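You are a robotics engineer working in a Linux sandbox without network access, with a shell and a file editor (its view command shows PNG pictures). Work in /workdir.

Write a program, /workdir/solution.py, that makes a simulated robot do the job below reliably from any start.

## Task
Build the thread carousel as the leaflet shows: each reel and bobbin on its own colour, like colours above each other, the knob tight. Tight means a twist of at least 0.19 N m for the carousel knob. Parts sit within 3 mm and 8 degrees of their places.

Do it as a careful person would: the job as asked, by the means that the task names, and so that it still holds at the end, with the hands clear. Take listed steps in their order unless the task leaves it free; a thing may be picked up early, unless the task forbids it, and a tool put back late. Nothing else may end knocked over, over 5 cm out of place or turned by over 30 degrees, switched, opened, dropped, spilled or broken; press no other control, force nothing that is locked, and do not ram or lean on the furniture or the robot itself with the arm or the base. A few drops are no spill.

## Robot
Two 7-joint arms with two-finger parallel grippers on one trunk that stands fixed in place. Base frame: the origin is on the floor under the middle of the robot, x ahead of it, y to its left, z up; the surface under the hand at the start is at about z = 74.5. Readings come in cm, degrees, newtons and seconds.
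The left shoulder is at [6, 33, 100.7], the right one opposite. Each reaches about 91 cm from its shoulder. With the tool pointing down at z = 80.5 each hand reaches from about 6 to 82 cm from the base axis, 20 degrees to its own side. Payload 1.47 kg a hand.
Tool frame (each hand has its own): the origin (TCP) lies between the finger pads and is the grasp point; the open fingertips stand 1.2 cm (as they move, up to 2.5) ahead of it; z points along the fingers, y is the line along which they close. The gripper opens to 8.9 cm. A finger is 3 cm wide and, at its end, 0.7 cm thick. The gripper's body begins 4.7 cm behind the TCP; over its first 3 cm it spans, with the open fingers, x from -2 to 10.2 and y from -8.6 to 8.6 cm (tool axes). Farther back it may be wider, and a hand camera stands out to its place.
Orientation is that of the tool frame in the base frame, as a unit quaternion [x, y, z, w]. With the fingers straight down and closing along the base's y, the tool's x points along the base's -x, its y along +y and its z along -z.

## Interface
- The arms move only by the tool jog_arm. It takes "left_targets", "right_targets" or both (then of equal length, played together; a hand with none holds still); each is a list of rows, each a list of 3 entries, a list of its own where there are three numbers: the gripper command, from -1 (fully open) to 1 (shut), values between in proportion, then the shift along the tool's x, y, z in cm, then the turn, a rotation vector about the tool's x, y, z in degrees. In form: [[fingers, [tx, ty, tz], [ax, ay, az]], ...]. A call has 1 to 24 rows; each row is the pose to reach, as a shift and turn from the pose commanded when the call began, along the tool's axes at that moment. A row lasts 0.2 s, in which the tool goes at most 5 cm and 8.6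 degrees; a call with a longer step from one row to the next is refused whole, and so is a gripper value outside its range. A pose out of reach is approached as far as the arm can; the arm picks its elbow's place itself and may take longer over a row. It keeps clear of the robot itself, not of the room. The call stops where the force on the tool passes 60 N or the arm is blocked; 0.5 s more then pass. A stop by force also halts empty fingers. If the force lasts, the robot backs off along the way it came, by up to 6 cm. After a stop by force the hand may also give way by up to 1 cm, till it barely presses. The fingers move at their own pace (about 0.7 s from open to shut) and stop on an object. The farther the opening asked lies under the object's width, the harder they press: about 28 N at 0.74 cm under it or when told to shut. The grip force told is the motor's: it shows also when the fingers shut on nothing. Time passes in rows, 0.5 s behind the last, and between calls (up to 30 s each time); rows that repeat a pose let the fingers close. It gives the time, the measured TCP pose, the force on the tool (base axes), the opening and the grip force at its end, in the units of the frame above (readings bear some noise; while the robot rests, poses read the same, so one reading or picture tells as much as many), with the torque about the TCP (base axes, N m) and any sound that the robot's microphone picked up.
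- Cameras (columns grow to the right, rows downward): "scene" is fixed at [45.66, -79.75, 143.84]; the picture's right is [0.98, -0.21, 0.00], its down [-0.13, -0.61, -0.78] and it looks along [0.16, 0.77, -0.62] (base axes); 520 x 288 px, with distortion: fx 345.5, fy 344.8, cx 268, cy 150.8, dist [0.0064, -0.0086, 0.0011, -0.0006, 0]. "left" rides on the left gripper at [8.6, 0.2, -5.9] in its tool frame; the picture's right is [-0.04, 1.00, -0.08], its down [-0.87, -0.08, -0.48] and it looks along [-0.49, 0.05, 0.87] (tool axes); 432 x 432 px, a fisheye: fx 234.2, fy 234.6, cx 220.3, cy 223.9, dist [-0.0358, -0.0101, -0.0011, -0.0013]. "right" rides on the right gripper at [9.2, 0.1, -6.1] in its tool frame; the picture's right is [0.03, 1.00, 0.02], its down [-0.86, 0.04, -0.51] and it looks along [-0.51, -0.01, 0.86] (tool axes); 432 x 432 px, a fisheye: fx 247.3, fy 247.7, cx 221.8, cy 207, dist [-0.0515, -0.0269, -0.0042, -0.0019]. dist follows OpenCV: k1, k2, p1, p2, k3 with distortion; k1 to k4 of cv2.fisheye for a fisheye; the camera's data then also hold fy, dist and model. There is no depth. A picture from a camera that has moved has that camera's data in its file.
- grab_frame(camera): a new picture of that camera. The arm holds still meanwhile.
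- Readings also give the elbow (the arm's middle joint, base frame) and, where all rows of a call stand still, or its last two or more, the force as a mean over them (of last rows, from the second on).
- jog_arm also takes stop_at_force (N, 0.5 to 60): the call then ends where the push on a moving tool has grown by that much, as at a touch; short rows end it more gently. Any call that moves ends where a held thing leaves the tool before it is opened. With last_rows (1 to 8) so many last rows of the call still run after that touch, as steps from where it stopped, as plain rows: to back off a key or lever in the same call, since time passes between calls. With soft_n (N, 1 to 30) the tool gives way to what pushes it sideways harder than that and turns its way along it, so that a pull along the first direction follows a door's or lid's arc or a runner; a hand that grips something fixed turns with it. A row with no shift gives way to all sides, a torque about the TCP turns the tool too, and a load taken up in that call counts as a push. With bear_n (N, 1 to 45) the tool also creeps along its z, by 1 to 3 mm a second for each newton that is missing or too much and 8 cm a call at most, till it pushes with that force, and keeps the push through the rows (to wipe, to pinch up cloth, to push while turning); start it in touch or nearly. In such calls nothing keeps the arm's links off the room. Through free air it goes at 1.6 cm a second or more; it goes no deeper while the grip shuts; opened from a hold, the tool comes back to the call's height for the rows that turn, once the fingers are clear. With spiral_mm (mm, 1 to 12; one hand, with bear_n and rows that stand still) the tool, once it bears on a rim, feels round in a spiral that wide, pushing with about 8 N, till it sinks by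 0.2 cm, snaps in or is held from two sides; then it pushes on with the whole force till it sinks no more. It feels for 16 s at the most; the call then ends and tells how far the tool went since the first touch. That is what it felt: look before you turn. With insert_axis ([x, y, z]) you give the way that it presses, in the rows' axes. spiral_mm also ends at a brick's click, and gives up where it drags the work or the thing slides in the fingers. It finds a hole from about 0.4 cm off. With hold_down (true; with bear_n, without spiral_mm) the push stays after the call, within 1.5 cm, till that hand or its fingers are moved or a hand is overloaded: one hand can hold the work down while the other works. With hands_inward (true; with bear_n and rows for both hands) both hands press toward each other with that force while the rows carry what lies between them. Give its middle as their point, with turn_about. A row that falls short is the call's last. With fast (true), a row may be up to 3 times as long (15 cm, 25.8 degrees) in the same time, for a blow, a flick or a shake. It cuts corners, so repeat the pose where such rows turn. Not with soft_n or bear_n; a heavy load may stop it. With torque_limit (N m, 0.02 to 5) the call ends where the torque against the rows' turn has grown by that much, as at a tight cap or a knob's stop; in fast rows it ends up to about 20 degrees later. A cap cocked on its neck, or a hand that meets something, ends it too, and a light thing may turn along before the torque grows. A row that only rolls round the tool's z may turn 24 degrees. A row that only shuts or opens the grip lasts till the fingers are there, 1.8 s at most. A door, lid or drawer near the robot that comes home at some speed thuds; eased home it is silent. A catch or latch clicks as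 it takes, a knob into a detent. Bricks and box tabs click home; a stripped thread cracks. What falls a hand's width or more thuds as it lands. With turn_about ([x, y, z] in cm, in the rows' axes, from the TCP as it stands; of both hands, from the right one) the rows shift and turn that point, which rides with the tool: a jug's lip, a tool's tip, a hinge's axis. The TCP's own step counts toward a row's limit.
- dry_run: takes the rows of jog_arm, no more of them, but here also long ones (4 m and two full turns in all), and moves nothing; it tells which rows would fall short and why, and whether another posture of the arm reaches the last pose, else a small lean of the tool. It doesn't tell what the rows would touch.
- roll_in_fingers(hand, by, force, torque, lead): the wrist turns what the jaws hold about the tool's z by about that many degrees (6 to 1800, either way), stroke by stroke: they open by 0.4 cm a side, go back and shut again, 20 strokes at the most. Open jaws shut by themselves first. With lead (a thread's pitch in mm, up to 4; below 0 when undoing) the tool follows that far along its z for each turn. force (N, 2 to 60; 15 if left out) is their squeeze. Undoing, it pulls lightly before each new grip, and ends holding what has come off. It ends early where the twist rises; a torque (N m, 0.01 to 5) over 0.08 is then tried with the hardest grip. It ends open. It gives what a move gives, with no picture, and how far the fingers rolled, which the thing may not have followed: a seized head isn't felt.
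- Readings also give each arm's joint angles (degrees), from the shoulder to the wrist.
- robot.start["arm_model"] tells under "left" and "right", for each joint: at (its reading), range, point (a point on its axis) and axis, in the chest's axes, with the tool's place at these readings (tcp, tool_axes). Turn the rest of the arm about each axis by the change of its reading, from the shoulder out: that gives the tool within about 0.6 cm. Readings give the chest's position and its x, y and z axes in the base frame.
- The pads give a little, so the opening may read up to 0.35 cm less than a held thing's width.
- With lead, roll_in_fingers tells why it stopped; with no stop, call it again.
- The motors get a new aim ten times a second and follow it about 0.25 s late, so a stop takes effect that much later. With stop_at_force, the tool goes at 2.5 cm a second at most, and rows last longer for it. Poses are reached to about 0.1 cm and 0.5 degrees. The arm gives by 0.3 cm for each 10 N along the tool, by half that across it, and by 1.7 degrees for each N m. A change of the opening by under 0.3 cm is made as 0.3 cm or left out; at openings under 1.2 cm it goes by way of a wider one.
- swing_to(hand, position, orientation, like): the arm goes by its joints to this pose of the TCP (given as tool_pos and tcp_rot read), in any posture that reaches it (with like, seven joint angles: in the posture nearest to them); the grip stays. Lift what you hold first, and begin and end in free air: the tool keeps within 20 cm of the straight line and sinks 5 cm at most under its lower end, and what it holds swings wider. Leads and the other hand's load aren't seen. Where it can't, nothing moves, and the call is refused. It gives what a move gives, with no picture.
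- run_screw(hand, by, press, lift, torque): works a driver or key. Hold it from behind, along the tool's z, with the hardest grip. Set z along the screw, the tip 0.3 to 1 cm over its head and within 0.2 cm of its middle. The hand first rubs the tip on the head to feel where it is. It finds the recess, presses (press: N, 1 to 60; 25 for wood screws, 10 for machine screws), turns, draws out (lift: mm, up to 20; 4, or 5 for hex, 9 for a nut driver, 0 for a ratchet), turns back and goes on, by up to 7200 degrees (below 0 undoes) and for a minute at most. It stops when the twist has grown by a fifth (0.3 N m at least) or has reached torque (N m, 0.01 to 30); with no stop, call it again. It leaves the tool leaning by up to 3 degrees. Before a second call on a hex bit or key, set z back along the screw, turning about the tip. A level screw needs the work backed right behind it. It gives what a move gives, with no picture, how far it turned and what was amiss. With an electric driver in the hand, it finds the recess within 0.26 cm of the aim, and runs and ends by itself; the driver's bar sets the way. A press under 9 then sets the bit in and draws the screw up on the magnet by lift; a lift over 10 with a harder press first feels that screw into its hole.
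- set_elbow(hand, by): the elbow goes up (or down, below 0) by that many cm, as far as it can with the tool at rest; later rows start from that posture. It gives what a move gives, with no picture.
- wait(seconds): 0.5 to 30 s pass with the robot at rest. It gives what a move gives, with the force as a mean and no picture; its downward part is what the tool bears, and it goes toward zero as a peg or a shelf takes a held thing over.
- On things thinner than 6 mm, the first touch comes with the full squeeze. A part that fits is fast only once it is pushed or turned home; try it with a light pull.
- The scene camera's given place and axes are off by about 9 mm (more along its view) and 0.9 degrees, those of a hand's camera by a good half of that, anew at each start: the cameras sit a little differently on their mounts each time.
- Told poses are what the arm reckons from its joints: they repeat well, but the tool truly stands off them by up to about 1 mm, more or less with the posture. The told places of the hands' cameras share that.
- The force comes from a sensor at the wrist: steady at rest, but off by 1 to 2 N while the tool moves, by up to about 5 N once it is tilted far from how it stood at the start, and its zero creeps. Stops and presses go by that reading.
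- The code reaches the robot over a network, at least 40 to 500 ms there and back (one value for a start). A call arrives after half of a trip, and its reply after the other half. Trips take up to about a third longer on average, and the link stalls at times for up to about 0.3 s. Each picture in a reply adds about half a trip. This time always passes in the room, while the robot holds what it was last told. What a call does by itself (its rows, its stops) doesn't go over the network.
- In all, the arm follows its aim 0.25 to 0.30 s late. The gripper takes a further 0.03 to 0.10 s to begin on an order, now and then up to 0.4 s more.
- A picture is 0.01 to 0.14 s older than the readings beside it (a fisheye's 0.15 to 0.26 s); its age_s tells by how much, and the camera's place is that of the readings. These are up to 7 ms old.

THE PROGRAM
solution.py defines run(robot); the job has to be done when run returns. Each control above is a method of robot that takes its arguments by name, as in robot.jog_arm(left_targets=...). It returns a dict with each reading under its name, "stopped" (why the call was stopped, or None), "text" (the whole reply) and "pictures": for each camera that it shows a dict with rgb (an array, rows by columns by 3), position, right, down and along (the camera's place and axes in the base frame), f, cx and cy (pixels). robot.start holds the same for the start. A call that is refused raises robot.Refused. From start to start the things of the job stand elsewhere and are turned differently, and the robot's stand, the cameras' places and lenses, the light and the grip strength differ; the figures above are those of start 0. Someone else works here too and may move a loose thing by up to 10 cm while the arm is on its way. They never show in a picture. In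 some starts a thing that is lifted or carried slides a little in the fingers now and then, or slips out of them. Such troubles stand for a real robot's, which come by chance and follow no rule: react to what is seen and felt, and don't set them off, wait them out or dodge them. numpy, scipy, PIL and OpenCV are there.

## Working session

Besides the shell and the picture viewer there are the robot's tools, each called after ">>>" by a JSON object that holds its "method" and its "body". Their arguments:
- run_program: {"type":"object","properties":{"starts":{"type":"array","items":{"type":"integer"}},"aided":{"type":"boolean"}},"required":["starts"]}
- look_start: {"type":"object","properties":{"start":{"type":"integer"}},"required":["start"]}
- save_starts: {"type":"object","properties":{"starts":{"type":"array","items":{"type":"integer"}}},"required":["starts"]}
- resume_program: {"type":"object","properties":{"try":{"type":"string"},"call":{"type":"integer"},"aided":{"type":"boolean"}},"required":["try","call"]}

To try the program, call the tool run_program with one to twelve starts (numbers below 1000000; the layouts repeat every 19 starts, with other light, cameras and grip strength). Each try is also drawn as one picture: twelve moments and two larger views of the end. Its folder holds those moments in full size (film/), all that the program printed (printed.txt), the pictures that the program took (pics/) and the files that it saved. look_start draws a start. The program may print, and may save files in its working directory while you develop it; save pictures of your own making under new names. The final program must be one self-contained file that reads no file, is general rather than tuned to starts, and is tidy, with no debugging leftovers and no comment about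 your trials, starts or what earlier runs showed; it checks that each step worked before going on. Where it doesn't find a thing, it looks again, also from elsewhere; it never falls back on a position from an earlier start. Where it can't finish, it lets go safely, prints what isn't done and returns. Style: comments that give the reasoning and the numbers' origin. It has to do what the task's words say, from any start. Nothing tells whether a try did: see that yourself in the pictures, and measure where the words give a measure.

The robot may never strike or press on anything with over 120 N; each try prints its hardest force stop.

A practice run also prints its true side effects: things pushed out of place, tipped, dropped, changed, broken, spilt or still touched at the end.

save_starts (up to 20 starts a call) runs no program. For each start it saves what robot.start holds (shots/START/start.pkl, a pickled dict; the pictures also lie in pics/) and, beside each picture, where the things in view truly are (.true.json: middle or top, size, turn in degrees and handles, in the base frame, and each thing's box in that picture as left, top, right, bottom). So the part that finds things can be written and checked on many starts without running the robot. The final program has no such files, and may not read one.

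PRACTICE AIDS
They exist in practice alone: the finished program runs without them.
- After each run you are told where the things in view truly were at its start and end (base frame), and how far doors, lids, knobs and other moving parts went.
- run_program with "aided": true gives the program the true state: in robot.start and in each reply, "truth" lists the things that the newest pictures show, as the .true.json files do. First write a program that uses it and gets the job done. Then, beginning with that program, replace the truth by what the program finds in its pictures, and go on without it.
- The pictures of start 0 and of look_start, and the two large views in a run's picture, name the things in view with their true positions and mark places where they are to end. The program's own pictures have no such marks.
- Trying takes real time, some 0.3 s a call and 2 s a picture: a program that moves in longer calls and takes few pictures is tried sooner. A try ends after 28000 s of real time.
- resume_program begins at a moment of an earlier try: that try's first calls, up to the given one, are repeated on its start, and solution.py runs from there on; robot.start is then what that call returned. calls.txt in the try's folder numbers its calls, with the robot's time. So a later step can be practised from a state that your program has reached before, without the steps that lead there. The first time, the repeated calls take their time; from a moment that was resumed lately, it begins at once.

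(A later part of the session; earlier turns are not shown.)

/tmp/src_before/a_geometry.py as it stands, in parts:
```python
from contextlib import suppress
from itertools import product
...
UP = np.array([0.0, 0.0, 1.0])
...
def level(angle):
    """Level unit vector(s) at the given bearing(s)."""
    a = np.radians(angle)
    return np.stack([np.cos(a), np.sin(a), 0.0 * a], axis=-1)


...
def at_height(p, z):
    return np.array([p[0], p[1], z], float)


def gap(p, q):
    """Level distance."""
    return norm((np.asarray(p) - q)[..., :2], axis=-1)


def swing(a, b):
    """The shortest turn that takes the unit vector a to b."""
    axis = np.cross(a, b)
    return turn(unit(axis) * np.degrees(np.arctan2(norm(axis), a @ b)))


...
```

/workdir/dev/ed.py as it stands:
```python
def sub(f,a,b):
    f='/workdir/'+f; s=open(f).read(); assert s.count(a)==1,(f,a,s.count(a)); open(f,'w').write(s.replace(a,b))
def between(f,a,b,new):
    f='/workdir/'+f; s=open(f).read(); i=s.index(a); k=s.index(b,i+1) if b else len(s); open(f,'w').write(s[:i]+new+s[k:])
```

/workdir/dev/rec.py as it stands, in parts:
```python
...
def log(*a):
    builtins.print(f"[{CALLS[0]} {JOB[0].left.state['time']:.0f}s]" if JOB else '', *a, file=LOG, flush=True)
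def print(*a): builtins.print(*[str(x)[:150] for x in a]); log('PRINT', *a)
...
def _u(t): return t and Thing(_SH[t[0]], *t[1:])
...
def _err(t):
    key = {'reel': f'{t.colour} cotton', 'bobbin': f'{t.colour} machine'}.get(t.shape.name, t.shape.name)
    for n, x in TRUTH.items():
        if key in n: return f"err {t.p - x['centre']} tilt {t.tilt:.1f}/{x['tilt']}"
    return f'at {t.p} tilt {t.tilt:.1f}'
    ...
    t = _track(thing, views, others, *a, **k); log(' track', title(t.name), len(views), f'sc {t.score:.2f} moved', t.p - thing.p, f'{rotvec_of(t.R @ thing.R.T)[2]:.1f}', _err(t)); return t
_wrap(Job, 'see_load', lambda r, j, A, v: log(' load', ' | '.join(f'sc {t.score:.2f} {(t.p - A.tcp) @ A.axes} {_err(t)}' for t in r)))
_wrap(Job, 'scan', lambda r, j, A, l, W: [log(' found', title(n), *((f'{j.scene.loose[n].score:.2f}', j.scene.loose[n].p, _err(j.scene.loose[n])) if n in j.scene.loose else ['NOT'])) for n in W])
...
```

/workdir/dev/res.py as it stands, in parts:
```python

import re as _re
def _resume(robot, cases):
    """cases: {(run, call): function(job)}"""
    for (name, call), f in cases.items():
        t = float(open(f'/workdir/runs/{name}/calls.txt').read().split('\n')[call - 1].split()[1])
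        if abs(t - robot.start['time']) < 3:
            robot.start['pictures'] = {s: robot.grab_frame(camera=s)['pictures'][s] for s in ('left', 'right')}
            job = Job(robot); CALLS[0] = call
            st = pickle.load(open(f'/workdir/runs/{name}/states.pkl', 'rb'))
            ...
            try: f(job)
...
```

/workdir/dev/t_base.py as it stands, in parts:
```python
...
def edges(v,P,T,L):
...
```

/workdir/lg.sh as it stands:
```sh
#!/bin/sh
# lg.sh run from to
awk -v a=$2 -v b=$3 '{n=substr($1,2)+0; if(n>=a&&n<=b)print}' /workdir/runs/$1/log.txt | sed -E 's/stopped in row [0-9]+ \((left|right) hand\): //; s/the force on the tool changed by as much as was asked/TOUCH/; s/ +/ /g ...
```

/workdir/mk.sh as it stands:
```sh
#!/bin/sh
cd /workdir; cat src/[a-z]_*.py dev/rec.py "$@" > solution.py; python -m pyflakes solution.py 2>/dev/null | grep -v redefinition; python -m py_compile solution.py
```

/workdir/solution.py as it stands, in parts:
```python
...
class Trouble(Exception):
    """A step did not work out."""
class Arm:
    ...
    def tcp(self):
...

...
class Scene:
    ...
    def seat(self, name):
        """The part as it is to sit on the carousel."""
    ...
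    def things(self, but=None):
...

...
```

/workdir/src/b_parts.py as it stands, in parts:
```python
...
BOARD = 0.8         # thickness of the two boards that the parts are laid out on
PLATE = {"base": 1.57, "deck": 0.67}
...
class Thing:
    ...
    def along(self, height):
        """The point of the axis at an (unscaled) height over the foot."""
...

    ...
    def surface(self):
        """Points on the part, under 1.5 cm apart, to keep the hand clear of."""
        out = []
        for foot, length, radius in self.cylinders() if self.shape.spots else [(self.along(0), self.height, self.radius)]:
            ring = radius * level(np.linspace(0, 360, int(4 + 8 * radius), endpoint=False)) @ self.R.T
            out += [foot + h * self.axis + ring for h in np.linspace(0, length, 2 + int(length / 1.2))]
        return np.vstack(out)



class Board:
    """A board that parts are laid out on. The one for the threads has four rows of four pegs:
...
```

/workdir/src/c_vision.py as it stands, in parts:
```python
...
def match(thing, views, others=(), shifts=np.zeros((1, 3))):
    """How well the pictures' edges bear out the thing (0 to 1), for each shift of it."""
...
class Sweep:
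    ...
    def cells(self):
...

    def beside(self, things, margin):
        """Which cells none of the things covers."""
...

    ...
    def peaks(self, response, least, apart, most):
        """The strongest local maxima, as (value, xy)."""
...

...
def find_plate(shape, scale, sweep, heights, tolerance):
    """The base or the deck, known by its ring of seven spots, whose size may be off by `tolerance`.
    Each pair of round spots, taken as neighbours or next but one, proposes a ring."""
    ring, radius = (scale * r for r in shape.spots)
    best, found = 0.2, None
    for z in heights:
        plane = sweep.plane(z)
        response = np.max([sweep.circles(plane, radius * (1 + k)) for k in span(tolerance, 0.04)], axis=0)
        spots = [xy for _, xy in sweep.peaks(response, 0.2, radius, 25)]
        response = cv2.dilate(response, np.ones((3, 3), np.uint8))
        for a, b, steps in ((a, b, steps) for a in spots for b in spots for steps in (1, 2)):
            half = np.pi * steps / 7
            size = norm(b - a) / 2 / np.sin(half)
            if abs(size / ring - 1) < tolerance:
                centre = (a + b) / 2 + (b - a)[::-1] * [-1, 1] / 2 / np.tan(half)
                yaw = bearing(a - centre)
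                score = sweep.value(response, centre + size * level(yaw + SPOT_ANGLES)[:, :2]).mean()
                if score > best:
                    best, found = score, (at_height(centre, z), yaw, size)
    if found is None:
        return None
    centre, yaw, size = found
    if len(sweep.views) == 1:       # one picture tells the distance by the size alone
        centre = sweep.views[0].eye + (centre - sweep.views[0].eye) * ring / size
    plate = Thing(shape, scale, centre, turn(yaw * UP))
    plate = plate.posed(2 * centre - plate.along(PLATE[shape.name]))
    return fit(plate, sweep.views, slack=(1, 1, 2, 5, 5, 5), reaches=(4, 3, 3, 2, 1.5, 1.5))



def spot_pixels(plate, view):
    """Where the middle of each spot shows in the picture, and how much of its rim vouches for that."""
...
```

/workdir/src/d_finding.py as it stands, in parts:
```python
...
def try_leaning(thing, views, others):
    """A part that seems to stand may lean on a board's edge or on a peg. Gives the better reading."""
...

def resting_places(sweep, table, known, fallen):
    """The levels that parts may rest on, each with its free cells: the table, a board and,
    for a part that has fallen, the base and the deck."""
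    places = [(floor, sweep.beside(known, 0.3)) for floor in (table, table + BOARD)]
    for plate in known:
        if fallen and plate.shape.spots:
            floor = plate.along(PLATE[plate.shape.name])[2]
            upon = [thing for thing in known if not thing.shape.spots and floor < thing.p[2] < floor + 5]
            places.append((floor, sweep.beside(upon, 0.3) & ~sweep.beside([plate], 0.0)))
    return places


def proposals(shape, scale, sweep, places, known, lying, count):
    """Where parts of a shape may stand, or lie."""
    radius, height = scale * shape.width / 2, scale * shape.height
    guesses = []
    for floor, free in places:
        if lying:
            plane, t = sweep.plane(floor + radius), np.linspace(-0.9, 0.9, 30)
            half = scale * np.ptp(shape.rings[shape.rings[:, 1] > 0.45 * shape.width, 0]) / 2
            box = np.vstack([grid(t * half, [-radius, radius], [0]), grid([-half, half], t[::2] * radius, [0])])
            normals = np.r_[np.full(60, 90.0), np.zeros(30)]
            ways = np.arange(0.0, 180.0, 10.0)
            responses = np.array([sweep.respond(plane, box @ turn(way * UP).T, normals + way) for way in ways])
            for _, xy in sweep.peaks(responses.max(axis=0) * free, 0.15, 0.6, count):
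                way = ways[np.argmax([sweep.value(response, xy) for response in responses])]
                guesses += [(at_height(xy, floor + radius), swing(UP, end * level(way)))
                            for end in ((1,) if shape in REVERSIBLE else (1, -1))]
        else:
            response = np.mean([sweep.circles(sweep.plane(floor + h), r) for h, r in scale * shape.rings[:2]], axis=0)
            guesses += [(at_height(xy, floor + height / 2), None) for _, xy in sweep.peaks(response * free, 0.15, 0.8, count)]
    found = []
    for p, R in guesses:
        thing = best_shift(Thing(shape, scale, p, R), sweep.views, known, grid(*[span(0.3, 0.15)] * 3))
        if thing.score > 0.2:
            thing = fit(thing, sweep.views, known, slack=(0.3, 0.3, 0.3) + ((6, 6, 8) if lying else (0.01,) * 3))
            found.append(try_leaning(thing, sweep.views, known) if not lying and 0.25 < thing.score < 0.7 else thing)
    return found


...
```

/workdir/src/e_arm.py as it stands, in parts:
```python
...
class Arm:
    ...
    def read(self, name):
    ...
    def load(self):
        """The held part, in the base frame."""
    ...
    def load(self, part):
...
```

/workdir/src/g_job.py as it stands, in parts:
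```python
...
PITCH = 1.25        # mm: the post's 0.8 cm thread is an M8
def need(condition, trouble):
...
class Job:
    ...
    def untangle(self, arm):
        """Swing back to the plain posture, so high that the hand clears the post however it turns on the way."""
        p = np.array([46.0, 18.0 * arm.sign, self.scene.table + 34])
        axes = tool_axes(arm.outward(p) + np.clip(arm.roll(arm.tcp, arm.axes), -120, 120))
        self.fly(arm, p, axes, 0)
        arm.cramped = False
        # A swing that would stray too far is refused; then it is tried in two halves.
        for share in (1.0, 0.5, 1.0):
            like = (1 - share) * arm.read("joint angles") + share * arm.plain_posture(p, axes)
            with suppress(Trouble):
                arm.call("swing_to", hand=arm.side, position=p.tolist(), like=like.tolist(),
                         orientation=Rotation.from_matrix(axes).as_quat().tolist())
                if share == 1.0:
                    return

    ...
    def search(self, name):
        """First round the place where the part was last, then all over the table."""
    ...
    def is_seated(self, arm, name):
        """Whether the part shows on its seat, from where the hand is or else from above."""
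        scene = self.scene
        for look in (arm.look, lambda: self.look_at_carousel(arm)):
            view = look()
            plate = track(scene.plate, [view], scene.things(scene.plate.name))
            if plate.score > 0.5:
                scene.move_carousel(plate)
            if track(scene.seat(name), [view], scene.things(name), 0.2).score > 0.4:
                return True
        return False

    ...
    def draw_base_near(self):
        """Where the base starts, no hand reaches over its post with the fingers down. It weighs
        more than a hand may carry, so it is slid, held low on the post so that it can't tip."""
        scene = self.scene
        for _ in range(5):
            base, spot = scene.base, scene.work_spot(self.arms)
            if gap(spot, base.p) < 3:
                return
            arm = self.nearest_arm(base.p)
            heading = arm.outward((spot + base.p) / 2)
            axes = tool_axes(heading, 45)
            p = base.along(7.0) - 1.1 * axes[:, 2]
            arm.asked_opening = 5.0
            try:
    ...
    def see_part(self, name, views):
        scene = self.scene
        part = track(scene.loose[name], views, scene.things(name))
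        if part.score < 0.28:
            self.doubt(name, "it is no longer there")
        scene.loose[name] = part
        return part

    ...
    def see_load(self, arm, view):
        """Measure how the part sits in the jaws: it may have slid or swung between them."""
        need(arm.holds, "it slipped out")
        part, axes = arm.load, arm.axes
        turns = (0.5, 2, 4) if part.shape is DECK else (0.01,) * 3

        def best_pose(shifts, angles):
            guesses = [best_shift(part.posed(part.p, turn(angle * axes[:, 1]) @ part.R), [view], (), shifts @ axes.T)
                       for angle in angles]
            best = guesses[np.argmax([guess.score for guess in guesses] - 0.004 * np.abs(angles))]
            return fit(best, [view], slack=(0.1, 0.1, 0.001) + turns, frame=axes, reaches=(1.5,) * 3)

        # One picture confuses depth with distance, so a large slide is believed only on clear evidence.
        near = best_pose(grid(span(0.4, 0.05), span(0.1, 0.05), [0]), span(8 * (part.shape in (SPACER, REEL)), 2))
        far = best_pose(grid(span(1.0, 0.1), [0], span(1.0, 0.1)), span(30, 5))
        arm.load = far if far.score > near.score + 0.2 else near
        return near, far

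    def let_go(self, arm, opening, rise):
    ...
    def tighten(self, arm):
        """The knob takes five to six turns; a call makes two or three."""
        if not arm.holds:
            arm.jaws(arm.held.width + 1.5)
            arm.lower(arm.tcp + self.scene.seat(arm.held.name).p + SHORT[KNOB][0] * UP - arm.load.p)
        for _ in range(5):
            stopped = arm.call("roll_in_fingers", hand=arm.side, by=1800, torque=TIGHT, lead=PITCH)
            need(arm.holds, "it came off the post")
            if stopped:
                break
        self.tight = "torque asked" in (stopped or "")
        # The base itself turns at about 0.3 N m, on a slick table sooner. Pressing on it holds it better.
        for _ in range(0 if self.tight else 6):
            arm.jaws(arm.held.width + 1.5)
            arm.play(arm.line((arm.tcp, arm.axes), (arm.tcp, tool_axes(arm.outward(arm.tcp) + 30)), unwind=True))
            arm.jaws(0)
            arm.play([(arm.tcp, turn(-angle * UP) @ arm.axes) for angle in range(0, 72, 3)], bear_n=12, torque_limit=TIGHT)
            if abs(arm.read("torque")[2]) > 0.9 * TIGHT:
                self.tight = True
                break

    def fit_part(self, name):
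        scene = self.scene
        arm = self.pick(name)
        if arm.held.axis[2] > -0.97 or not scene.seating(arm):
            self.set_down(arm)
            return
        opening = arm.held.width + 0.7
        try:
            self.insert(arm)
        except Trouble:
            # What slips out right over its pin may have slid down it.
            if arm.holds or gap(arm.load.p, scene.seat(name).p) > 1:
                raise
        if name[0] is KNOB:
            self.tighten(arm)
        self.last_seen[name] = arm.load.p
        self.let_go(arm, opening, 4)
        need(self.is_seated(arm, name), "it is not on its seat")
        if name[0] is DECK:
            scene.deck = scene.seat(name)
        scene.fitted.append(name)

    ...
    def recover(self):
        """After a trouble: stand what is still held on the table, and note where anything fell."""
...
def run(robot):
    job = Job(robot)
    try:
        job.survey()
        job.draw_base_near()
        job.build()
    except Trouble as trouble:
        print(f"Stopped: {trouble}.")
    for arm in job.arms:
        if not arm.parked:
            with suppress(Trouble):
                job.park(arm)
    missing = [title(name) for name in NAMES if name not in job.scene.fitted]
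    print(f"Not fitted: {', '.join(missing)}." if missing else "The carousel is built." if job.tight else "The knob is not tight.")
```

```bash
cd /workdir && cat > /tmp/e.py <<'E'
exec(open('/workdir/dev/ed.py').read())
between('src/d_finding.py','def resting_places','def proposals','''def resting_places(sweep, table, known, fallen):
    """The levels that parts may rest on, each with its free cells and the score that a find there needs: the
    table, a board and, for a part that has fallen, the base and the deck, which are full of round edges."""
    places = [(floor, sweep.beside(known, 0.3), 0.2) for floor in (table, table + BOARD)]
    for plate in known:
        if fallen and plate.shape.spots:
            floor = plate.along(PLATE[plate.shape.name])[2]
            upon = [thing for thing in known if not thing.shape.spots and floor < thing.p[2] < floor + 5]
            places.append((floor, sweep.beside(upon, 0.3) & ~sweep.beside([plate], 0.0) & (gap(sweep.cells(), plate.p) > 2), 0.55))
    return places


''')
sub('src/d_finding.py','for floor, free in places:','for floor, free, least in places:')
sub('src/d_finding.py','swing(UP, end * level(way)))','swing(UP, end * level(way)), least)')
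sub('src/d_finding.py','''            guesses += [(at_height(xy, floor + height / 2), None) for _, xy in sweep.peaks(response * free, 0.15, 0.8, count)]''','''            guesses += [(at_height(xy, floor + height / 2), None, least)
                        for _, xy in sweep.peaks(response * free, 0.15, 0.8, count)]''')
sub('src/d_finding.py','for p, R in guesses:','for p, R, least in guesses:')
sub('src/d_finding.py','''            found.append(try_leaning(thing, sweep.views, known) if not lying and 0.25 < thing.score < 0.7 else thing)
''','''            if not lying and 0.25 < thing.score < 0.7:
                thing = try_leaning(thing, sweep.views, known)
        if thing.score > least:
            found.append(thing)
''')
sub('src/g_job.py','if part.score < 0.28:','if part.score < (0.3 if part.tilt < 40 else 0.2):')
E
python /tmp/e.py; ./lg.sh 021_start30 545 760 | grep -v "look \|scan\|look_from\|park" | cut -c1-190 | grep -v "w8.8" ; for s in 29 31; do grep -A60 "PART knob" runs/015_start$s/log.txt | grep -E "is_home|roll|tighten|press" | sed -E 's/ J[-0-9,]+//; s/ +/ /g' | sort -u | cut -c1-200; done
```

```text
[553] found knob 0.38 [51.43 -16.25 76.8] at [51.43 -16.25 76.8] tilt 90.6
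[553] PART knob
[554] r pick.travel [51.54 -16.65 84.39] h-69 l30 w3.84 F [0.4 -0.2 -0.6] 
[555] track knob 1 sc 0.79 moved [-0.05 0.07 -0.01] 0.8 at [51.38 -16.18 76.79] tilt 90.9
[556] r pick.lower [51.51 -16.5 79.18] h-70 l30 w3.84 F [0. -0.2 0.2] Tz -0.02 TOUCH
[557] r pick.move [51.5 -16.49 79.27] h-70 l30 w3.84 F [-0.1 -0.2 -0.6] Tz -0.05 
[558] track knob 1 sc 0.70 moved [-0.06 0.11 -0.] 2.6 at [51.32 -16.07 76.79] tilt 88.0
[558] track knob 2 sc 0.69 moved [0. -0.01 0.02] 0.1 at [51.38 -16.19 76.81] tilt 91.0
[559] r pick.jaws [51.51 -16.49 79.27] h-70 l30 w2.74 F [0. -0.2 -0.5] Tz -0.03 
[560] r set_down.travel [49.27 -44.55 82.49] h-70 l36 w2.74 F [0.4 -0.3 -0.5] Tz -0.05 
[561] load sc 0.64 [0.88 0.09 2.3] at [49.9 -46.53 81.16] tilt 24.9 | sc 0.57 [0.89 0.04 2.3] at [49.95 -46.51 81.16] tilt 14.9
[562] r set_down.lower [49.3 -44.53 78.43] h-70 l36 w2.74 F [0.3 -0.2 -0.5] Tz -0.05 TOUCH
[563] r let_go.jaws [49.3 -44.55 78.45] h-70 l36 w4.33 F [0.3 -0.2 -0.4] Tz -0.04 
[564] r let_go.move [49.23 -44.5 82.38] h-70 l36 w4.33 F [0.3 -0.1 -0.4] Tz -0.05 
[564] PART knob
[565] r pick.travel [49.93 -46.53 84.49] h-68 l0 w4.6 F [0.4 -0.3 -0.4] Tz -0.03 
[566] track knob 1 sc 0.73 moved [0.07 0.52 -0.] 0.0 at [50. -45.99 76.33] tilt 0.0
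[567] r pick.lower [50.01 -45.96 78.5] h-67 l0 w4.6 F [0.2 -0.5 -0.3] Tz -0.02 
[568] track knob 1 sc 0.67 moved [-0. 0.03 0.] 0.0 at [50. -45.96 76.33] tilt 0.0
[568] track knob 2 sc 0.69 moved [-0.01 0.02 0.] 0.0 at [49.99 -45.97 76.33] tilt 0.0
[569] r pick.jaws [50.01 -45.96 78.52] h-67 l0 w2.77 F [0.1 -0.6 -0.2] Tz -0.02 
[570] r insert.travel [47.35 0.31 98.59] h-67 l0 w2.74 F [0.3 -0.3 -0.7] Tz -0.03 
[571] load sc 0.58 [-0.25 0.05 2.19] at [47.2 0.52 96.4] tilt 0.1 | sc 0.59 [0.11 0.03 1.89] at [47.35 0.2 96.7] tilt 0.1
[571] track deck 1 sc 0.84 moved [-0.03 0.01 0.] 0.0 at [47.28 0.34 85.74] tilt 0.0
[572] r insert.move [47.46 0.17 94.94] h-67 l0 w2.74 F [0.2 -0.4 -0.5] Tz -0.02 
[573] load sc 0.57 [-0.26 0.05 2.19] at [47.32 0.4 92.75] tilt 0.4 | sc 0.63 [-0.02 0.05 1.99] at [47.41 0.18 92.95] tilt 0.4
[573] track deck 2 sc 0.84 moved [0. 0.01 0.] -0.0 at [47.28 0.36 85.74] tilt 0.0
[574] r insert.move [47.4 0.11 94.13] h-67 l0 w2.74 F [0.1 -0.3 -0.5] Tz -0.02 
[575] r push_home.lower [47.49 0.16 93.47] h-67 l0 w2.74 F [0.1 -0.6 0.] Tz -0.03 TOUCH
[576] r is_home.move [47.52 0.14 93.48] h-87 l1 w2.74 F [0. -0.8 3.9] Tz -0.02 bear_n=4 
[577] r is_home.move [47.5 0.14 93.86] h-87 l0 w2.74 F [0.1 -0.5 -0.2] Tz -0.03 
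[578] r is_home.move [47.48 0.16 93.48] h-67 l0 w2.74 F [0.1 -0.6 0.] Tz -0.03 
[579] r push_home.press [47.52 0.2 93.47] h-67 l0 w2.74 F [0.5 -0.7 4.2] Tz -0.03 bear_n=5 soft_n=2 
[580] r is_home.move [47.54 0.26 93.49] h-87 l0 w2.74 F [-0.5 -0.6 4.7] Tz -0.03 bear_n=4 
[581] r is_home.move [47.52 0.16 93.91] h-87 l0 w2.74 F [0.1 -0.5 -0.6] Tz -0.03 
[582] r is_home.move [47.47 0.12 93.48] h-67 l0 w2.74 F [0.3 -0.7 0.2] Tz -0.03 
[583] r push_home.press [47.28 0.38 92.98] h-68 l0 w2.74 F [1. -0.6 0.4] Tz -0.02 bear_n=5 spiral_mm=3 the right tool went since the first touch: [-0.22, 0.24, -0.5] | it sank and bears agai
[584] r is_home.move [47.31 0.39 92.98] h-88 l0 w2.74 F [-0.1 -1.2 3.1] bear_n=4 
[585] r is_home.move [47.3 0.39 92.98] h-88 l0 w2.74 F [3.4 2.7 -8.8] Tz -0.04 
[586] r is_home.move [47.31 0.39 92.98] h-88 l0 w2.74 F [1.2 0.4 -2.8] Tz -0.04 
[587] r fit_part.tighten [47.34 0.3 92.68] h-108 l1 w4.1 F [0. -0.6 -0.4] Tz -0.02 hand=right by=1800 torque=0.26 lead=1.25 fingers rolled: 920.0 | strokes: 6
[588] r fit_part.tighten [47.36 0.37 92.41] h-117 l0 w4.1 F [0.2 -0.5 -0.1] Tz -0.02 hand=right by=1800 torque=0.26 lead=1.25 fingers rolled: 910.0 | strokes: 6
[589] r fit_part.tighten [47.36 0.31 92.3] h34 l1 w4.1 F [0.3 -0.4 -0.3] hand=right by=1800 torque=0.26 lead=1.25 fingers rolled: 617.0 | strokes: 6 | stopped: the twist at the wrist rose to
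[590] r let_go.jaws [47.36 0.31 92.3] h34 l1 w3.53 F [0.5 -0.5 -0.2] 
[591] r let_go.move [47.36 0.32 96.29] h34 l1 w3.53 F [0. -0.2 0.1] Tz -0.02 
[592] track deck 1 sc 0.84 moved [0.02 -0.06 0.] 0.0 at [47.3 0.3 85.74] tilt 0.0
[592] track knob 1 sc 0.59 moved [0.06 -0.03 -0.] -0.0 at [47.36 0.27 90.28] tilt 0.0
[593] PRINT ['purple reel'] True
[684 1654s] r press._dropping [44.54 -2. 92.87] h23 l0 w2.81 F [-0.7 -2.3 6.2] Tz 0.01 bear_n=5 soft_n=2 
[689 1665s] r press._dropping [44.47 -2.05 92.21] h22 l1 w2.81 F [ 1.3 -0.6 1.3] Tz 0.03 bear_n=5 spiral_mm=3 the right tool went since the first touch: [-0.1, -0.06, -0.7] | stopped in row 4 (right h
[693 1734s] r fit_part.tighten [44.4 -2.08 91.87] h-118 l1 w4.2 F [ 1.4 -0.7 1. ] Tz 0.0 hand=right by=1800 torque=0.26 lead=1.25 fingers rolled: 1020.0 | strokes: 7
[694 1800s] r fit_part.tighten [44.4 -2.09 91.55] h72 l1 w4.24 F [ 1. -0.8 0.9] Tz 0.01 hand=right by=1800 torque=0.26 lead=1.25 fingers rolled: 762.0 | strokes: 7 | stopped: the twist at the wrist ro
[640 1516s] r press._dropping [46.66 -1.01 93.41] h-0 l0 w2.88 F [0.4 0.1 0. ] Tz 0.0 bear_n=5 soft_n=2 
[644 1583s] r fit_part.tighten [46.82 -0.97 93. ] h-111 l1 w4.39 F [ 0.4 0.6 -0.1] Tz -0.01 hand=right by=1800 torque=0.26 lead=1.25 fingers rolled: 990.0 | strokes: 7
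[645 1644s] r fit_part.tighten [46.65 -0.97 92.78] h-111 l0 w4.37 F [0.2 0.5 0.1] Tz -0.01 hand=right by=1800 torque=0.26 lead=1.25 fingers rolled: 900.0 | strokes: 6
[646 1666s] r fit_part.tighten [46.63 -0.96 92.78] h32 l0 w4.32 F [0.2 0.6 0.6] Tz -0.01 hand=right by=1800 torque=0.26 lead=1.25 fingers rolled: 20.0 | strokes: 2 | stopped: the twist at the wrist ro
```

```bash
cd /workdir && cat > dev/t_off.py <<'E'
# load estimate against where the hand ended up over the post
import re,sys,glob,numpy as np
def vec(s): return np.array([float(x) for x in s.split()])
for part in ('spacer','deck','dish','cushion','knob'):
    out=[]
    for f in sorted(glob.glob('/workdir/runs/%s/log.txt'%sys.argv[1])):
        cur=None; load=None; plate=None; sp=''
        for l in open(f):
            m=re.search(r'PART (.*)',l)
            if m: cur=m[1]; load=None; sp=''
            if cur!=part: continue
            m=re.search(r'load sc (\S+) \[(.*?)\].*\| sc (\S+) \[(.*?)\]',l)
            if m: load=vec(m[2]); far=vec(m[4])
            m=re.search(r'spiral_mm.*touch: \[(.*?)\]',l)
            if m and load is not None:
                d=vec(m[1].replace(',',' ')); h=np.radians(float(re.search(r' h(-?\d+)',l)[1])); sp+=f' S({d[0]*np.cos(h)+d[1]*np.sin(h):.2f},{d[0]*np.sin(h)-d[1]*np.cos(h):.2f},{d[2]:.1f})'
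            if 'soft_n' in l: sp+='s'
            if 'is_seated' in l and load is not None:
                out.append(f'{f.split("/")[3][1:3]}/{f.split("start")[1][:-8]}: {load[0]:.2f}{sp}'); load=None
    print(part,' | '.join(out))
E
python dev/t_off.py '0[12]*'
```

```text
spacer 13/13: -0.01 | 13/2: -0.04 | 13/6: -0.86 | 13/8: -0.08 | 14/20: -0.01 | 14/22: 0.05 | 14/24: -0.07 | 14/26: -0.07s | 15/29: -0.05s S(0.22,-0.27,0.0) | 15/30: -0.01s | 15/31: -0.10
deck 13/13: 0.00s S(0.04,-0.01,0.0) | 13/2: -0.10s | 13/6: -0.01 | 13/8: -0.07 | 14/20: -0.02 | 14/22: 0.12 | 14/24: -0.05s | 14/26: -0.06 | 15/29: -0.08 | 15/30: -0.34 | 15/31: -0.07
dish 13/13: -0.07 | 13/2: -0.02 | 13/6: -0.20s S(-0.20,0.05,-3.6) | 13/8: -0.15 | 14/20: -0.47s S(-0.20,-0.03,-3.7) | 14/22: 0.01s S(-0.17,0.02,0.0) | 14/26: 0.11s | 15/29: -0.08 | 15/30: -0.50s S(-0.35,0.10,-3.5) | 15/31: -0.55
cushion 13/13: -0.02s S(0.14,0.10,-3.2) | 13/2: -0.20 | 13/6: -0.01 | 13/8: -0.03 | 14/20: -0.03 | 14/22: 0.06 | 14/26: 0.07s S(0.16,0.09,-3.1) | 15/29: 0.12s S(0.11,0.14,-3.2) | 15/30: -0.13 | 15/31: -0.07s
knob 13/13: 0.02s S(-0.13,0.18,-0.5)s S(-0.02,0.00,0.0)s S(-0.35,0.09,-0.5) | 14/20: -0.14s S(0.06,-0.02,0.0)s S(0.08,0.01,0.0) | 14/22: -0.06s S(0.05,0.04,0.0)s | 14/26: -0.04 | 15/29: -0.11s S(-0.12,0.02,-0.7) | 15/31: -0.00s | 21/30: -0.26s S(-0.30,0.11,-0.5)
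```

```bash
cd /workdir && for r in 014_start20 015_start31 015_start30; do grep "found dish" runs/$r/log.txt | tail -1 | cut -c1-100; n=$(grep "PART dish" runs/$r/log.txt | tail -1 | sed -E 's/\[([0-9]+).*/\1/'); ./lg.sh $r $((n+1)) $((n+26)) | grep -v "look \|w8.8\|track deck" | sed '/PART cushion/,$d' | cut -c1-170 | tail -19 | head -14; done
```

```text
[35 68s]  found dish 0.61 [ 53.78 -24.13  75.86] at [ 53.78 -24.13  75.86] tilt 0.0
[320] l pick.travel [53.88 -24.07 83.63] h-15 l10 w7.08 F [0.4 0.1 -0.5] Tz -0.02 
[321] track dish 1 sc 0.65 moved [0.09 -0.09 -0.] 0.0 at [53.88 -24.22 75.99] tilt 0.0
[322] l pick.lower [53.89 -24.2 78.24] h-15 l10 w7.08 F [0.3 0.1 -0.5] 
[323] track dish 1 sc 0.70 moved [-0.1 -0.01 0.] 0.0 at [53.77 -24.23 75.99] tilt 0.0
[323] track dish 2 sc 0.66 moved [-0.05 -0.01 0.] 0.0 at [53.82 -24.23 75.99] tilt 0.0
[324] l pick.jaws [53.89 -24.2 78.25] h-15 l10 w5.19 F [0.2 0.1 0.2] Tz -0.03 
[325] l insert.travel [40.2 1.93 97.84] h-15 l10 w5.19 F [0.2 -0.2 -1.5] Tz -0.02 
[326] load sc 0.71 [-0.48 0.01 2.22] at [40.11 1.96 95.57] tilt 0.3 | sc 0.71 [-0.38 0.01 2.12] at [40.19 1.93 95.69] tilt 0.3
[327] l insert.move [40.36 1.99 93.99] h-15 l10 w5.19 F [0.1 0.2 -1.3] Tz -0.02 
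[328] load sc 0.65 [-0.47 0.01 2.22] at [40.27 2. 91.72] tilt 0.1 | sc 0.65 [-0.47 0.01 2.22] at [40.27 2. 91.72] tilt 0.1
[329] l insert.move [40.36 2.01 93.38] h-15 l10 w5.19 F [0.3 0.2 -1.2] Tz -0.02 
[330] l push_home.lower [40.43 1.94 92.77] h-15 l10 w5.19 F [0. 0.2 0.3] TOUCH
[331] l push_home.press [40.48 1.95 92.77] h-15 l10 w5.19 F [-0.5 0.5 3.7] bear_n=5 soft_n=2 
[332] l push_home.press [40.32 2.04 89.13] h-15 l9 w5.19 F [-0.4 0.4 -0.4] bear_n=5 spiral_mm=3 the left tool went since the first touch: [-0.19, 0.08, -3.66] | it sank a
[564 1346s]  found dish 0.68 [ 51.13 -12.75  75.77] at [ 51.13 -12.75  75.77] tilt 0.0
[564] found dish 0.68 [51.13 -12.75 75.77] at [51.13 -12.75 75.77] tilt 0.0
[565] r travel._dropping [50.96 -13.27 84.13] h-105 l0 w6.48 F [0.3 0.5 0.5] 
[566] track dish 1 sc 0.68 moved [-0.02 0.03 -0.] 0.0 at [51.11 -12.72 75.67] tilt 0.0
[567] r lower._dropping [50.99 -13.16 77.57] h-105 l0 w6.48 F [0.7 0.5 0.2] 
[568] track dish 1 sc 0.66 moved [0.1 0.09 0.] 0.0 at [51.21 -12.63 75.67] tilt 0.0
[568] track dish 2 sc 0.61 moved [0.03 0.04 0.] 0.0 at [51.14 -12.68 75.67] tilt 0.0
[569] r jaws._dropping [51. -13.16 77.59] h-105 l0 w5.23 F [0.4 0.3 0.4] Tz -0.02 
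[570] r travel._dropping [46.49 -1.63 98.23] h-105 l0 w5.23 F [0.4 0.5 -0.7] 
[571] load sc 0.74 [-0.56 0.04 1.92] at [46.6 -1.08 96.31] tilt 0.1 | sc 0.77 [-0.5 0.03 1.82] at [46.59 -1.14 96.41] tilt 0.1
[572] r move._dropping [46.56 -1.59 94.42] h-105 l0 w5.23 F [0.4 0.1 -0.5] 
[573] load sc 0.70 [-0.55 0.05 1.92] at [46.65 -1.05 92.5] tilt 0.1 | sc 0.78 [-0.46 0.06 1.82] at [46.63 -1.13 92.6] tilt 0.1
[574] r move._dropping [46.57 -1.55 93.71] h-105 l0 w5.23 F [0.6 0.4 -0.4] 
[575] r lower._dropping [46.54 -1.47 89.5] h-105 l0 w5.23 F [0.2 -0.1 2.7] 
[576] r lower._dropping [46.54 -1.48 89.5] h-105 l0 w5.23 F [0.1 0.4 1.] TOUCH
[492 1074s]  found dish 0.71 [48.04 30.24 76.42] at [48.04 30.24 76.42] tilt 0.0
[492] found dish 0.71 [48.04 30.24 76.42] at [48.04 30.24 76.42] tilt 0.0
[493] l travel._dropping [48.04 30.31 84.43] h-15 l0 w6.99 F [0.1 -0.9 -0.5] Tz 0.02 
[494] track dish 1 sc 0.50 moved [0.34 0.05 -0.] 0.0 at [48.38 30.29 76.76] tilt 0.0
[495] l lower._dropping [48.39 30.23 78.73] h-15 l0 w6.99 F [0.3 -0.7 -0.6] 
[496] track dish 1 sc 0.36 moved [-0.64 -0.01 -0.] -0.0 at [47.74 30.28 76.76] tilt 0.0
[496] track dish 2 sc 0.37 moved [0.09 0.01 -0.] -0.0 at [48.47 30.3 76.76] tilt 0.0
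[497] l jaws._dropping [48.39 30.24 78.74] h-15 l0 w5.21 F [0.4 -0.5 -0.4] 
[498] l travel._dropping [47.25 0.63 98.24] h-15 l0 w5.21 F [0.2 -1. -1.3] 
[499] load sc 0.37 [0.35 0.12 1.98] at [47.55 0.42 96.26] tilt 0.1 | sc 0.60 [-0.45 0.03 2.38] at [46.8 0.71 95.86] tilt 9.9
[500] l move._dropping [48.13 0.27 94.59] h-15 l10 w5.21 F [0.3 -0.9 -1.4] 
[501] load sc 0.63 [-0.5 0.04 2.38] at [47.25 0.46 92.33] tilt 0.3 | sc 0.62 [-0.45 0.06 2.28] at [47.31 0.43 92.42] tilt 0.3
[502] l move._dropping [48.15 0.21 93.86] h-15 l10 w5.21 F [0.4 -0.5 -1.3] 
[503] l lower._dropping [48.17 0.27 93.33] h-15 l10 w5.21 F [0.4 -1.2 -0.4] TOUCH
[504] l press._dropping [48.16 0.28 93.33] h-15 l10 w5.21 F [0.6 -1.1 4.5] bear_n=5 soft_n=2 
```

```bash
cd /workdir && tail -12 runs/021_start30/calls.txt; grep -h "stopped: the twist" runs/021_start30/log.txt | sed 's/.*stopped/stopped/'
```

```text
584 1254.1 s jog_arm
585 1264.2 s jog_arm
586 1265.7 s jog_arm
587 1267.6 s jog_arm
588 1268.7 s jog_arm
589 1329.2 s roll_in_fingers
590 1389.6 s roll_in_fingers
591 1446.6 s roll_in_fingers
592 1448.1 s jog_arm
593 1449.7 s jog_arm
594 1449.8 s grab_frame
595 1454.4 s jog_arm
stopped: the twist at the wrist rose to the torque asked for
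```

```bash
cd /workdir && cat > dev/r2.py <<'E'

def resumed(robot):
    def c(job):
        arm = job.right; inner = Arm.call
        def call(self, control, **k):
            if control == 'roll_in_fingers':
                k['torque'] = 0.07
                return inner(self, control, **k) and 'rose'
            return inner(self, control, **k)
        Arm.call = call
        st = [s for s in pickle.load(open('/workdir/runs/021_start30/shots.pkl', 'rb')) if s['call'] <= 575][-1]['state']
        arm.held = _u(st['arms'][1][5])
        job.tighten(arm); job.let_go(arm, 3.5, 4)
    _resume(robot, {('021_start30', 590): c})
E
./mk.sh dev/res.py dev/r2.py
```

```text
(no output)
```

>>> {"method": "resume_program", "body": {"try": "021_start30", "call": 590}}

```text
start 30: the program ran to its end; ended at 1479 s after 26 calls; force stops 0; side effects: tc reel purple was dropped, not set down; picture: runs/022_start30/film.png
truly, at the start (base frame, cm): carousel base middle [59.8, 5.8, 83.1], turned -168.0 degrees; red cotton reel middle [75.3, 43.5, 77.7], turned -53.0 degrees; red machine bobbin middle [55.0, 22.0, 76.8], turned -77.0 degrees; green cotton reel middle [70.0, 19.6, 78.4], turned 103.0 degrees; green machine bobbin middle [57.2, 28.5, 76.8], turned -170.0 degrees; yellow cotton reel middle [63.4, 34.4, 78.4], turned -12.0 degrees; yellow machine bobbin middle [52.1, 34.2, 76.8], turned 64.0 degrees; blue cotton reel middle [47.0, 39.5, 77.7], turned -82.0 degrees; blue machine bobbin middle [68.6, 37.4, 76.8], turned 149.0 degrees; orange cotton reel middle [61.6, 28.1, 78.4], turned -104.0 degrees; orange machine bobbin middle [76.4, 28.1, 76.1], turned 52.0 degrees; purple cotton reel middle [65.8, 27.2, 78.4], turned -23.0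 degrees; purple machine bobbin middle [51.9, 27.8, 76.8], turned -93.0 degrees; black cotton reel middle [74.5, 37.8, 77.7], turned -122.0 degrees; black machine bobbin middle [56.8, 33.9, 76.8], turned -52.0 degrees; wooden spacer middle [77.7, 20.1, 79.3], turned 162.0 degrees
truly, at the end (base frame, cm): carousel base middle [47.3, 0.4, 83.1], turned -162.0 degrees; red cotton reel middle [45.5, 5.7, 79.2], turned 26.0 degrees; red machine bobbin middle [45.9, 4.6, 85.8], turned 20.0 degrees; green cotton reel middle [42.1, 2.4, 79.2], turned -20.0 degrees; green machine bobbin middle [43.2, 2.0, 85.8], turned -18.0 degrees; yellow cotton reel middle [42.5, -2.5, 79.2], turned -126.0 degrees; yellow machine bobbin middle [43.5, -1.8, 85.8], turned 136.0 degrees; blue cotton reel middle [46.5, -5.2, 79.2], turned -150.0 degrees; orange cotton reel middle [51.1, -3.7, 79.2], turned -157.0 degrees; orange machine bobbin middle [50.3, -2.7, 85.8], turned -11.0 degrees; purple cotton reel middle [66.1, 28.9, 77.7], turned -17.0 degrees; purple machine bobbin middle [51.6, 0.8, 85.8], turned 10.0 degrees; black cotton reel middle [50.4, 5.1, 79.2], turned 109.0 degrees; black machine bobbin middle [49.7, 4.1, 85.8], turned 87.0 degrees; wooden spacer middle [47.3, 0.4, 80.8], turned -162.0 degrees; bobbin deck middle [47.3, 0.4, 85.8], turned -162.0 degrees
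['purple reel', 'knob'] True
real 391 cpu 0
```

```bash
cd /workdir && ./lg.sh 022_start30 0 999
```

```text
[591] r tighten.call [47.33 0.29 92.54] h57 l1 w4.1 F [0.3 -0.4 0.] hand=right by=1800 torque=0.07 lead=1.25 fingers rolled: 591.0 | strokes: 6 | stopped: the twist at the wrist rose to the torque asked for
[592] r jaws.call [47.33 0.29 92.54] h57 l1 w4.1 F [0.1 -0.6 0.1] 
[593] r tighten.call [47.32 0.26 92.53] h69 l0 w4.1 F [0.2 -0.4 -0.1] Tz -0.02 
[594] r jaws.call [47.32 0.25 92.54] h69 l0 w2.81 F [-0.1 -0.3 0.] 
[595] r tighten.call [47.31 0.28 92.53] h56 l0 w2.81 F [-0.4 -0.2 0.1] bear_n=12 torque_limit=0.26 the torque grew by the amount asked
[596] r jaws.call [47.31 0.28 92.52] h56 l0 w4.29 F [0.1 -0.3 -0.1] 
[597] r tighten.call [47.31 0.28 92.55] h69 l0 w4.29 F [0.3 -0.3 -0.3] Tz -0.02 
[598] r jaws.call [47.32 0.28 92.54] h69 l0 w2.77 F [0.4 -0.7 0.2] Tz -0.05 
[599] r tighten.call [47.32 0.28 92.54] h65 l0 w2.77 F [0.1 -0.1 0.7] Tz -0.19 bear_n=12 torque_limit=0.26 the torque grew by the amount asked
[600] r jaws.call [47.31 0.28 92.54] h65 l0 w4.26 F [0.5 -0.5 0.3] Tz -0.02 
[601] r tighten.call [47.31 0.28 92.55] h69 l0 w4.26 F [0.3 -0.3 -0.2] Tz -0.02 
[602] r jaws.call [47.32 0.28 92.54] h69 l0 w2.74 F [-0.1 -0.1 0.3] Tz 0.16 
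[603] r tighten.call [47.32 0.29 92.53] h67 l0 w2.74 F [-0.2 0. 0.3] Tz -0.23 bear_n=12 torque_limit=0.26 the torque grew by the amount asked
[604] r jaws.call [47.32 0.29 92.53] h67 l0 w4.33 F [0.1 -0.4 0.2] 
[605] r tighten.call [47.32 0.29 92.53] h69 l0 w4.33 F [0.3 -0.4 0.] Tz -0.02 
[606] r jaws.call [47.33 0.29 92.56] h69 l0 w2.74 F [-1.5 -1.1 0.2] Tz 0.06 
[607] r tighten.call [47.33 0.31 92.55] h68 l0 w2.74 F [-0.9 0. 0.4] Tz -0.21 bear_n=12 torque_limit=0.26 the torque grew by the amount asked
[608] r jaws.call [47.33 0.31 92.55] h68 l0 w4.33 F [0. -0.3 -0.4] Tz -0.02 
[609] r tighten.call [47.33 0.31 92.55] h69 l0 w4.33 F [0.4 -0.6 -0.4] Tz -0.02 
[610] r jaws.call [47.33 0.31 92.55] h69 l0 w2.74 F [0.8 0.2 -0.2] Tz 0.05 
[611] r tighten.call [47.33 0.34 92.54] h68 l0 w2.74 F [-0.1 -0.1 0.3] Tz -0.29 bear_n=12 torque_limit=0.26 the torque grew by the amount asked
[612] r jaws.call [47.33 0.34 92.54] h69 l0 w3.53 F [0.1 -0.3 0.1] 
[613] r move.call [47.34 0.28 96.57] h69 l0 w3.53 F [0.3 -0.6 -0.1] 
[614] r park.call [30.02 -46.07 105.49] h2 l0 w3.53 F [0.5 -0.4 0.] Tz -0.02 
[614] PRINT ['purple reel', 'knob'] True
```

View /workdir/runs/014_start20/film.png

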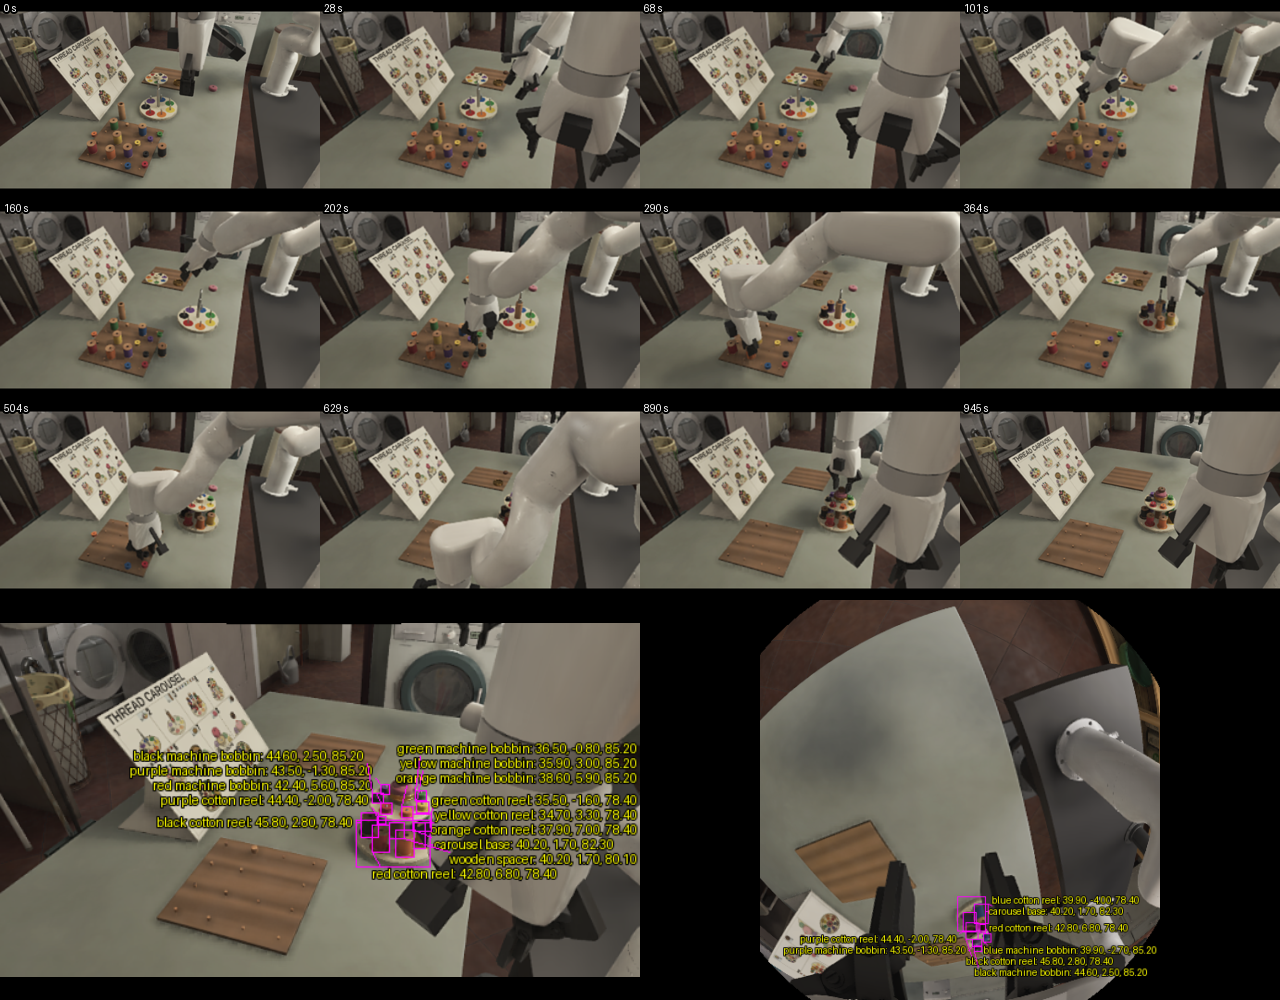

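```bash
cd /workdir && ls runs/014_start20/film; python -c "
from PIL import Image; import glob
print([(f[-14:],Image.open(f).size) for f in sorted(glob.glob('runs/014_start20/film/*.png'))][-4:])"
```

```text
00_0s.png
01_28s.png
02_68s.png
03_101s.png
04_160s.png
05_202s.png
06_290s.png
07_364s.png
08_504s.png
09_629s.png
10_890s.png
11_945s.png
[('lm/08_504s.png', (640, 400)), ('lm/09_629s.png', (640, 400)), ('lm/10_890s.png', (640, 400)), ('lm/11_945s.png', (640, 400))]
```

```bash
cd /workdir && cat > dev/t_sc.py <<'E'
import re,sys,glob,collections
D=collections.defaultdict(list)
for f in sorted(sum((glob.glob('/workdir/runs/%s/log.txt'%a) for a in sys.argv[1:]),[])):
    tag=''
    for l in open(f):
        m=re.search(r'look \d+ (\w+)',l)
        if m: tag=m[1]
        m=re.search(r'track (?:\w+ )?(reel|bobbin|spacer|deck|dish|cushion|knob|base) \d sc (\S+)',l)
        if m: D[tag,m[1]].append(float(m[2]))
for k,v in sorted(D.items()): v.sort(); print(k,len(v),v[:5],v[len(v)//2])
E
python dev/t_sc.py '01[45]*' '02*' | grep -v look_from
```

```text
('draw_base_near', 'base') 7 [0.94, 0.94, 0.95, 0.95, 0.95] 0.95
('insert', 'base') 122 [0.73, 0.75, 0.75, 0.76, 0.76] 0.9
('insert', 'deck') 132 [0.75, 0.77, 0.77, 0.78, 0.78] 0.87
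('is_seated', 'base') 62 [0.21, 0.3, 0.31, 0.37, 0.38] 0.81
('is_seated', 'bobbin') 48 [0.53, 0.53, 0.57, 0.58, 0.6] 0.73
('is_seated', 'cushion') 6 [0.5, 0.51, 0.53, 0.56, 0.58] 0.56
('is_seated', 'deck') 73 [0.16, 0.19, 0.33, 0.57, 0.59] 0.8
('is_seated', 'dish') 6 [0.53, 0.7, 0.72, 0.72, 0.74] 0.72
('is_seated', 'knob') 6 [0.41, 0.47, 0.48, 0.52, 0.59] 0.52
('is_seated', 'reel') 48 [0.09, 0.53, 0.55, 0.56, 0.56] 0.65
('is_seated', 'spacer') 7 [0.69, 0.78, 0.78, 0.8, 0.81] 0.8
('pick', 'bobbin') 241 [0.04, 0.07, 0.25, 0.27, 0.3] 0.79
('pick', 'cushion') 28 [0.2, 0.52, 0.57, 0.59, 0.6] 0.67
('pick', 'deck') 30 [0.69, 0.7, 0.72, 0.72, 0.73] 0.84
('pick', 'dish') 30 [0.36, 0.37, 0.5, 0.52, 0.53] 0.66
('pick', 'knob') 30 [0.44, 0.47, 0.52, 0.62, 0.62] 0.68
('pick', 'reel') 212 [0.06, 0.14, 0.43, 0.47, 0.47] 0.64
('pick', 'spacer') 39 [0.51, 0.52, 0.52, 0.55, 0.56] 0.7
```

```bash
cd /workdir && cat > /tmp/e.py <<'E'
exec(open('/workdir/dev/ed.py').read())
sub('src/a_geometry.py','from contextlib import suppress','''"""Builds the thread carousel: spacer, seven reels, deck, seven bobbins, dish, cushion and knob.

All parts are round, so each is found by fitting its circles to the edges in the hand cameras'
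pictures. Each camera is first calibrated on the base. The base is then slid to where both hands
reach it, and every part is looked at before it is taken, in the jaws, and on its seat.
What has been moved or has fallen is looked for again; what lies on its side is stood up first.
"""

from contextlib import suppress''')
sub('src/g_job.py','''        return near, far
''','')
sub('dev/rec.py',"""' | '.join(f'sc {t.score:.2f} {(t.p - A.tcp) @ A.axes} {_err(t)}' for t in r)""","""f'sc {match(A.load, [v])[0]:.2f} {A.held.p} {_err(A.load)}'""")
sub('src/g_job.py','scene.things(name), 0.2).score > 0.4:','scene.things(name), 0.2).score > 0.35:')
sub('src/g_job.py','''        for _ in range(5):
            stopped = arm.call("roll_in''','''        entry = arm.tcp[2]
        for _ in range(5):
            stopped = arm.call("roll_in''')
sub('src/g_job.py','''        self.tight = "torque asked"''','''        if arm.tcp[2] > entry - 0.2:
            arm.call("roll_in_fingers", hand=arm.side, by=-1080, lead=-PITCH)
            raise Trouble("it jammed at the start of the thread")
        self.tight = "torque asked"''')
sub('src/g_job.py','need(self.is_seated(arm, name), "it is not on its seat")','need(self.tight or self.is_seated(arm, name), "it is not on its seat")')
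sub('src/g_job.py','''    for arm in job.arms:
        if not arm.parked:
            with suppress(Trouble):''','''        with suppress(Trouble):
            job.recover()
    for arm in job.arms:
        if not arm.parked:
            with suppress(Trouble):''')
sub('src/b_parts.py','''        return np.vstack(out)



class''','''        return np.vstack(out)


class''')
sub('src/c_vision.py','''1.5, 1.5))



def''','''1.5, 1.5))


def''')
E
python /tmp/e.py; ./mk.sh; awk 'length>125' solution.py | wc -l; cat src/[a-z]_*.py | awk 'length>125' | wc -l; sed -n '/def draw_base_near/,/def best_grasp/p' src/g_job.py | tail -24
```

```text
21
9
            heading = arm.outward((spot + base.p) / 2)
            axes = tool_axes(heading, 45)
            p = base.along(7.0) - 1.1 * axes[:, 2]
            arm.asked_opening = 5.0
            try:
                self.travel(arm, p - 9 * axes[:, 2], axes)
                if not self.locate(arm, [arm.look()]):
                    continue
                p = scene.base.along(7.0) - 1.1 * axes[:, 2]
                need(not arm.move(p, axes, stop_at_force=8), "the hand met the post")
                arm.jaws(0)
                need(0.6 < arm.opening < 1.7, "the jaws missed the post")
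                # Bearing a part of its weight makes it slide easily.
                arm.move(p + 0.25 * UP, axes)
                arm.move(p + 0.25 * UP + spot - scene.base.p, axes, step=1.5)
                arm.move(at_height(arm.tcp, p[2]), axes)
                scene.move_carousel(scene.plate.posed(scene.plate.p + at_height(arm.tcp - p, 0)))
            except Trouble as trouble:
                print(f"Base: {trouble}")
            arm.jaws(5.0)
            arm.move(arm.tcp - 7 * axes[:, 2], settle=0)
            self.look_at_carousel(arm)

    def best_grasp(self, name):
```

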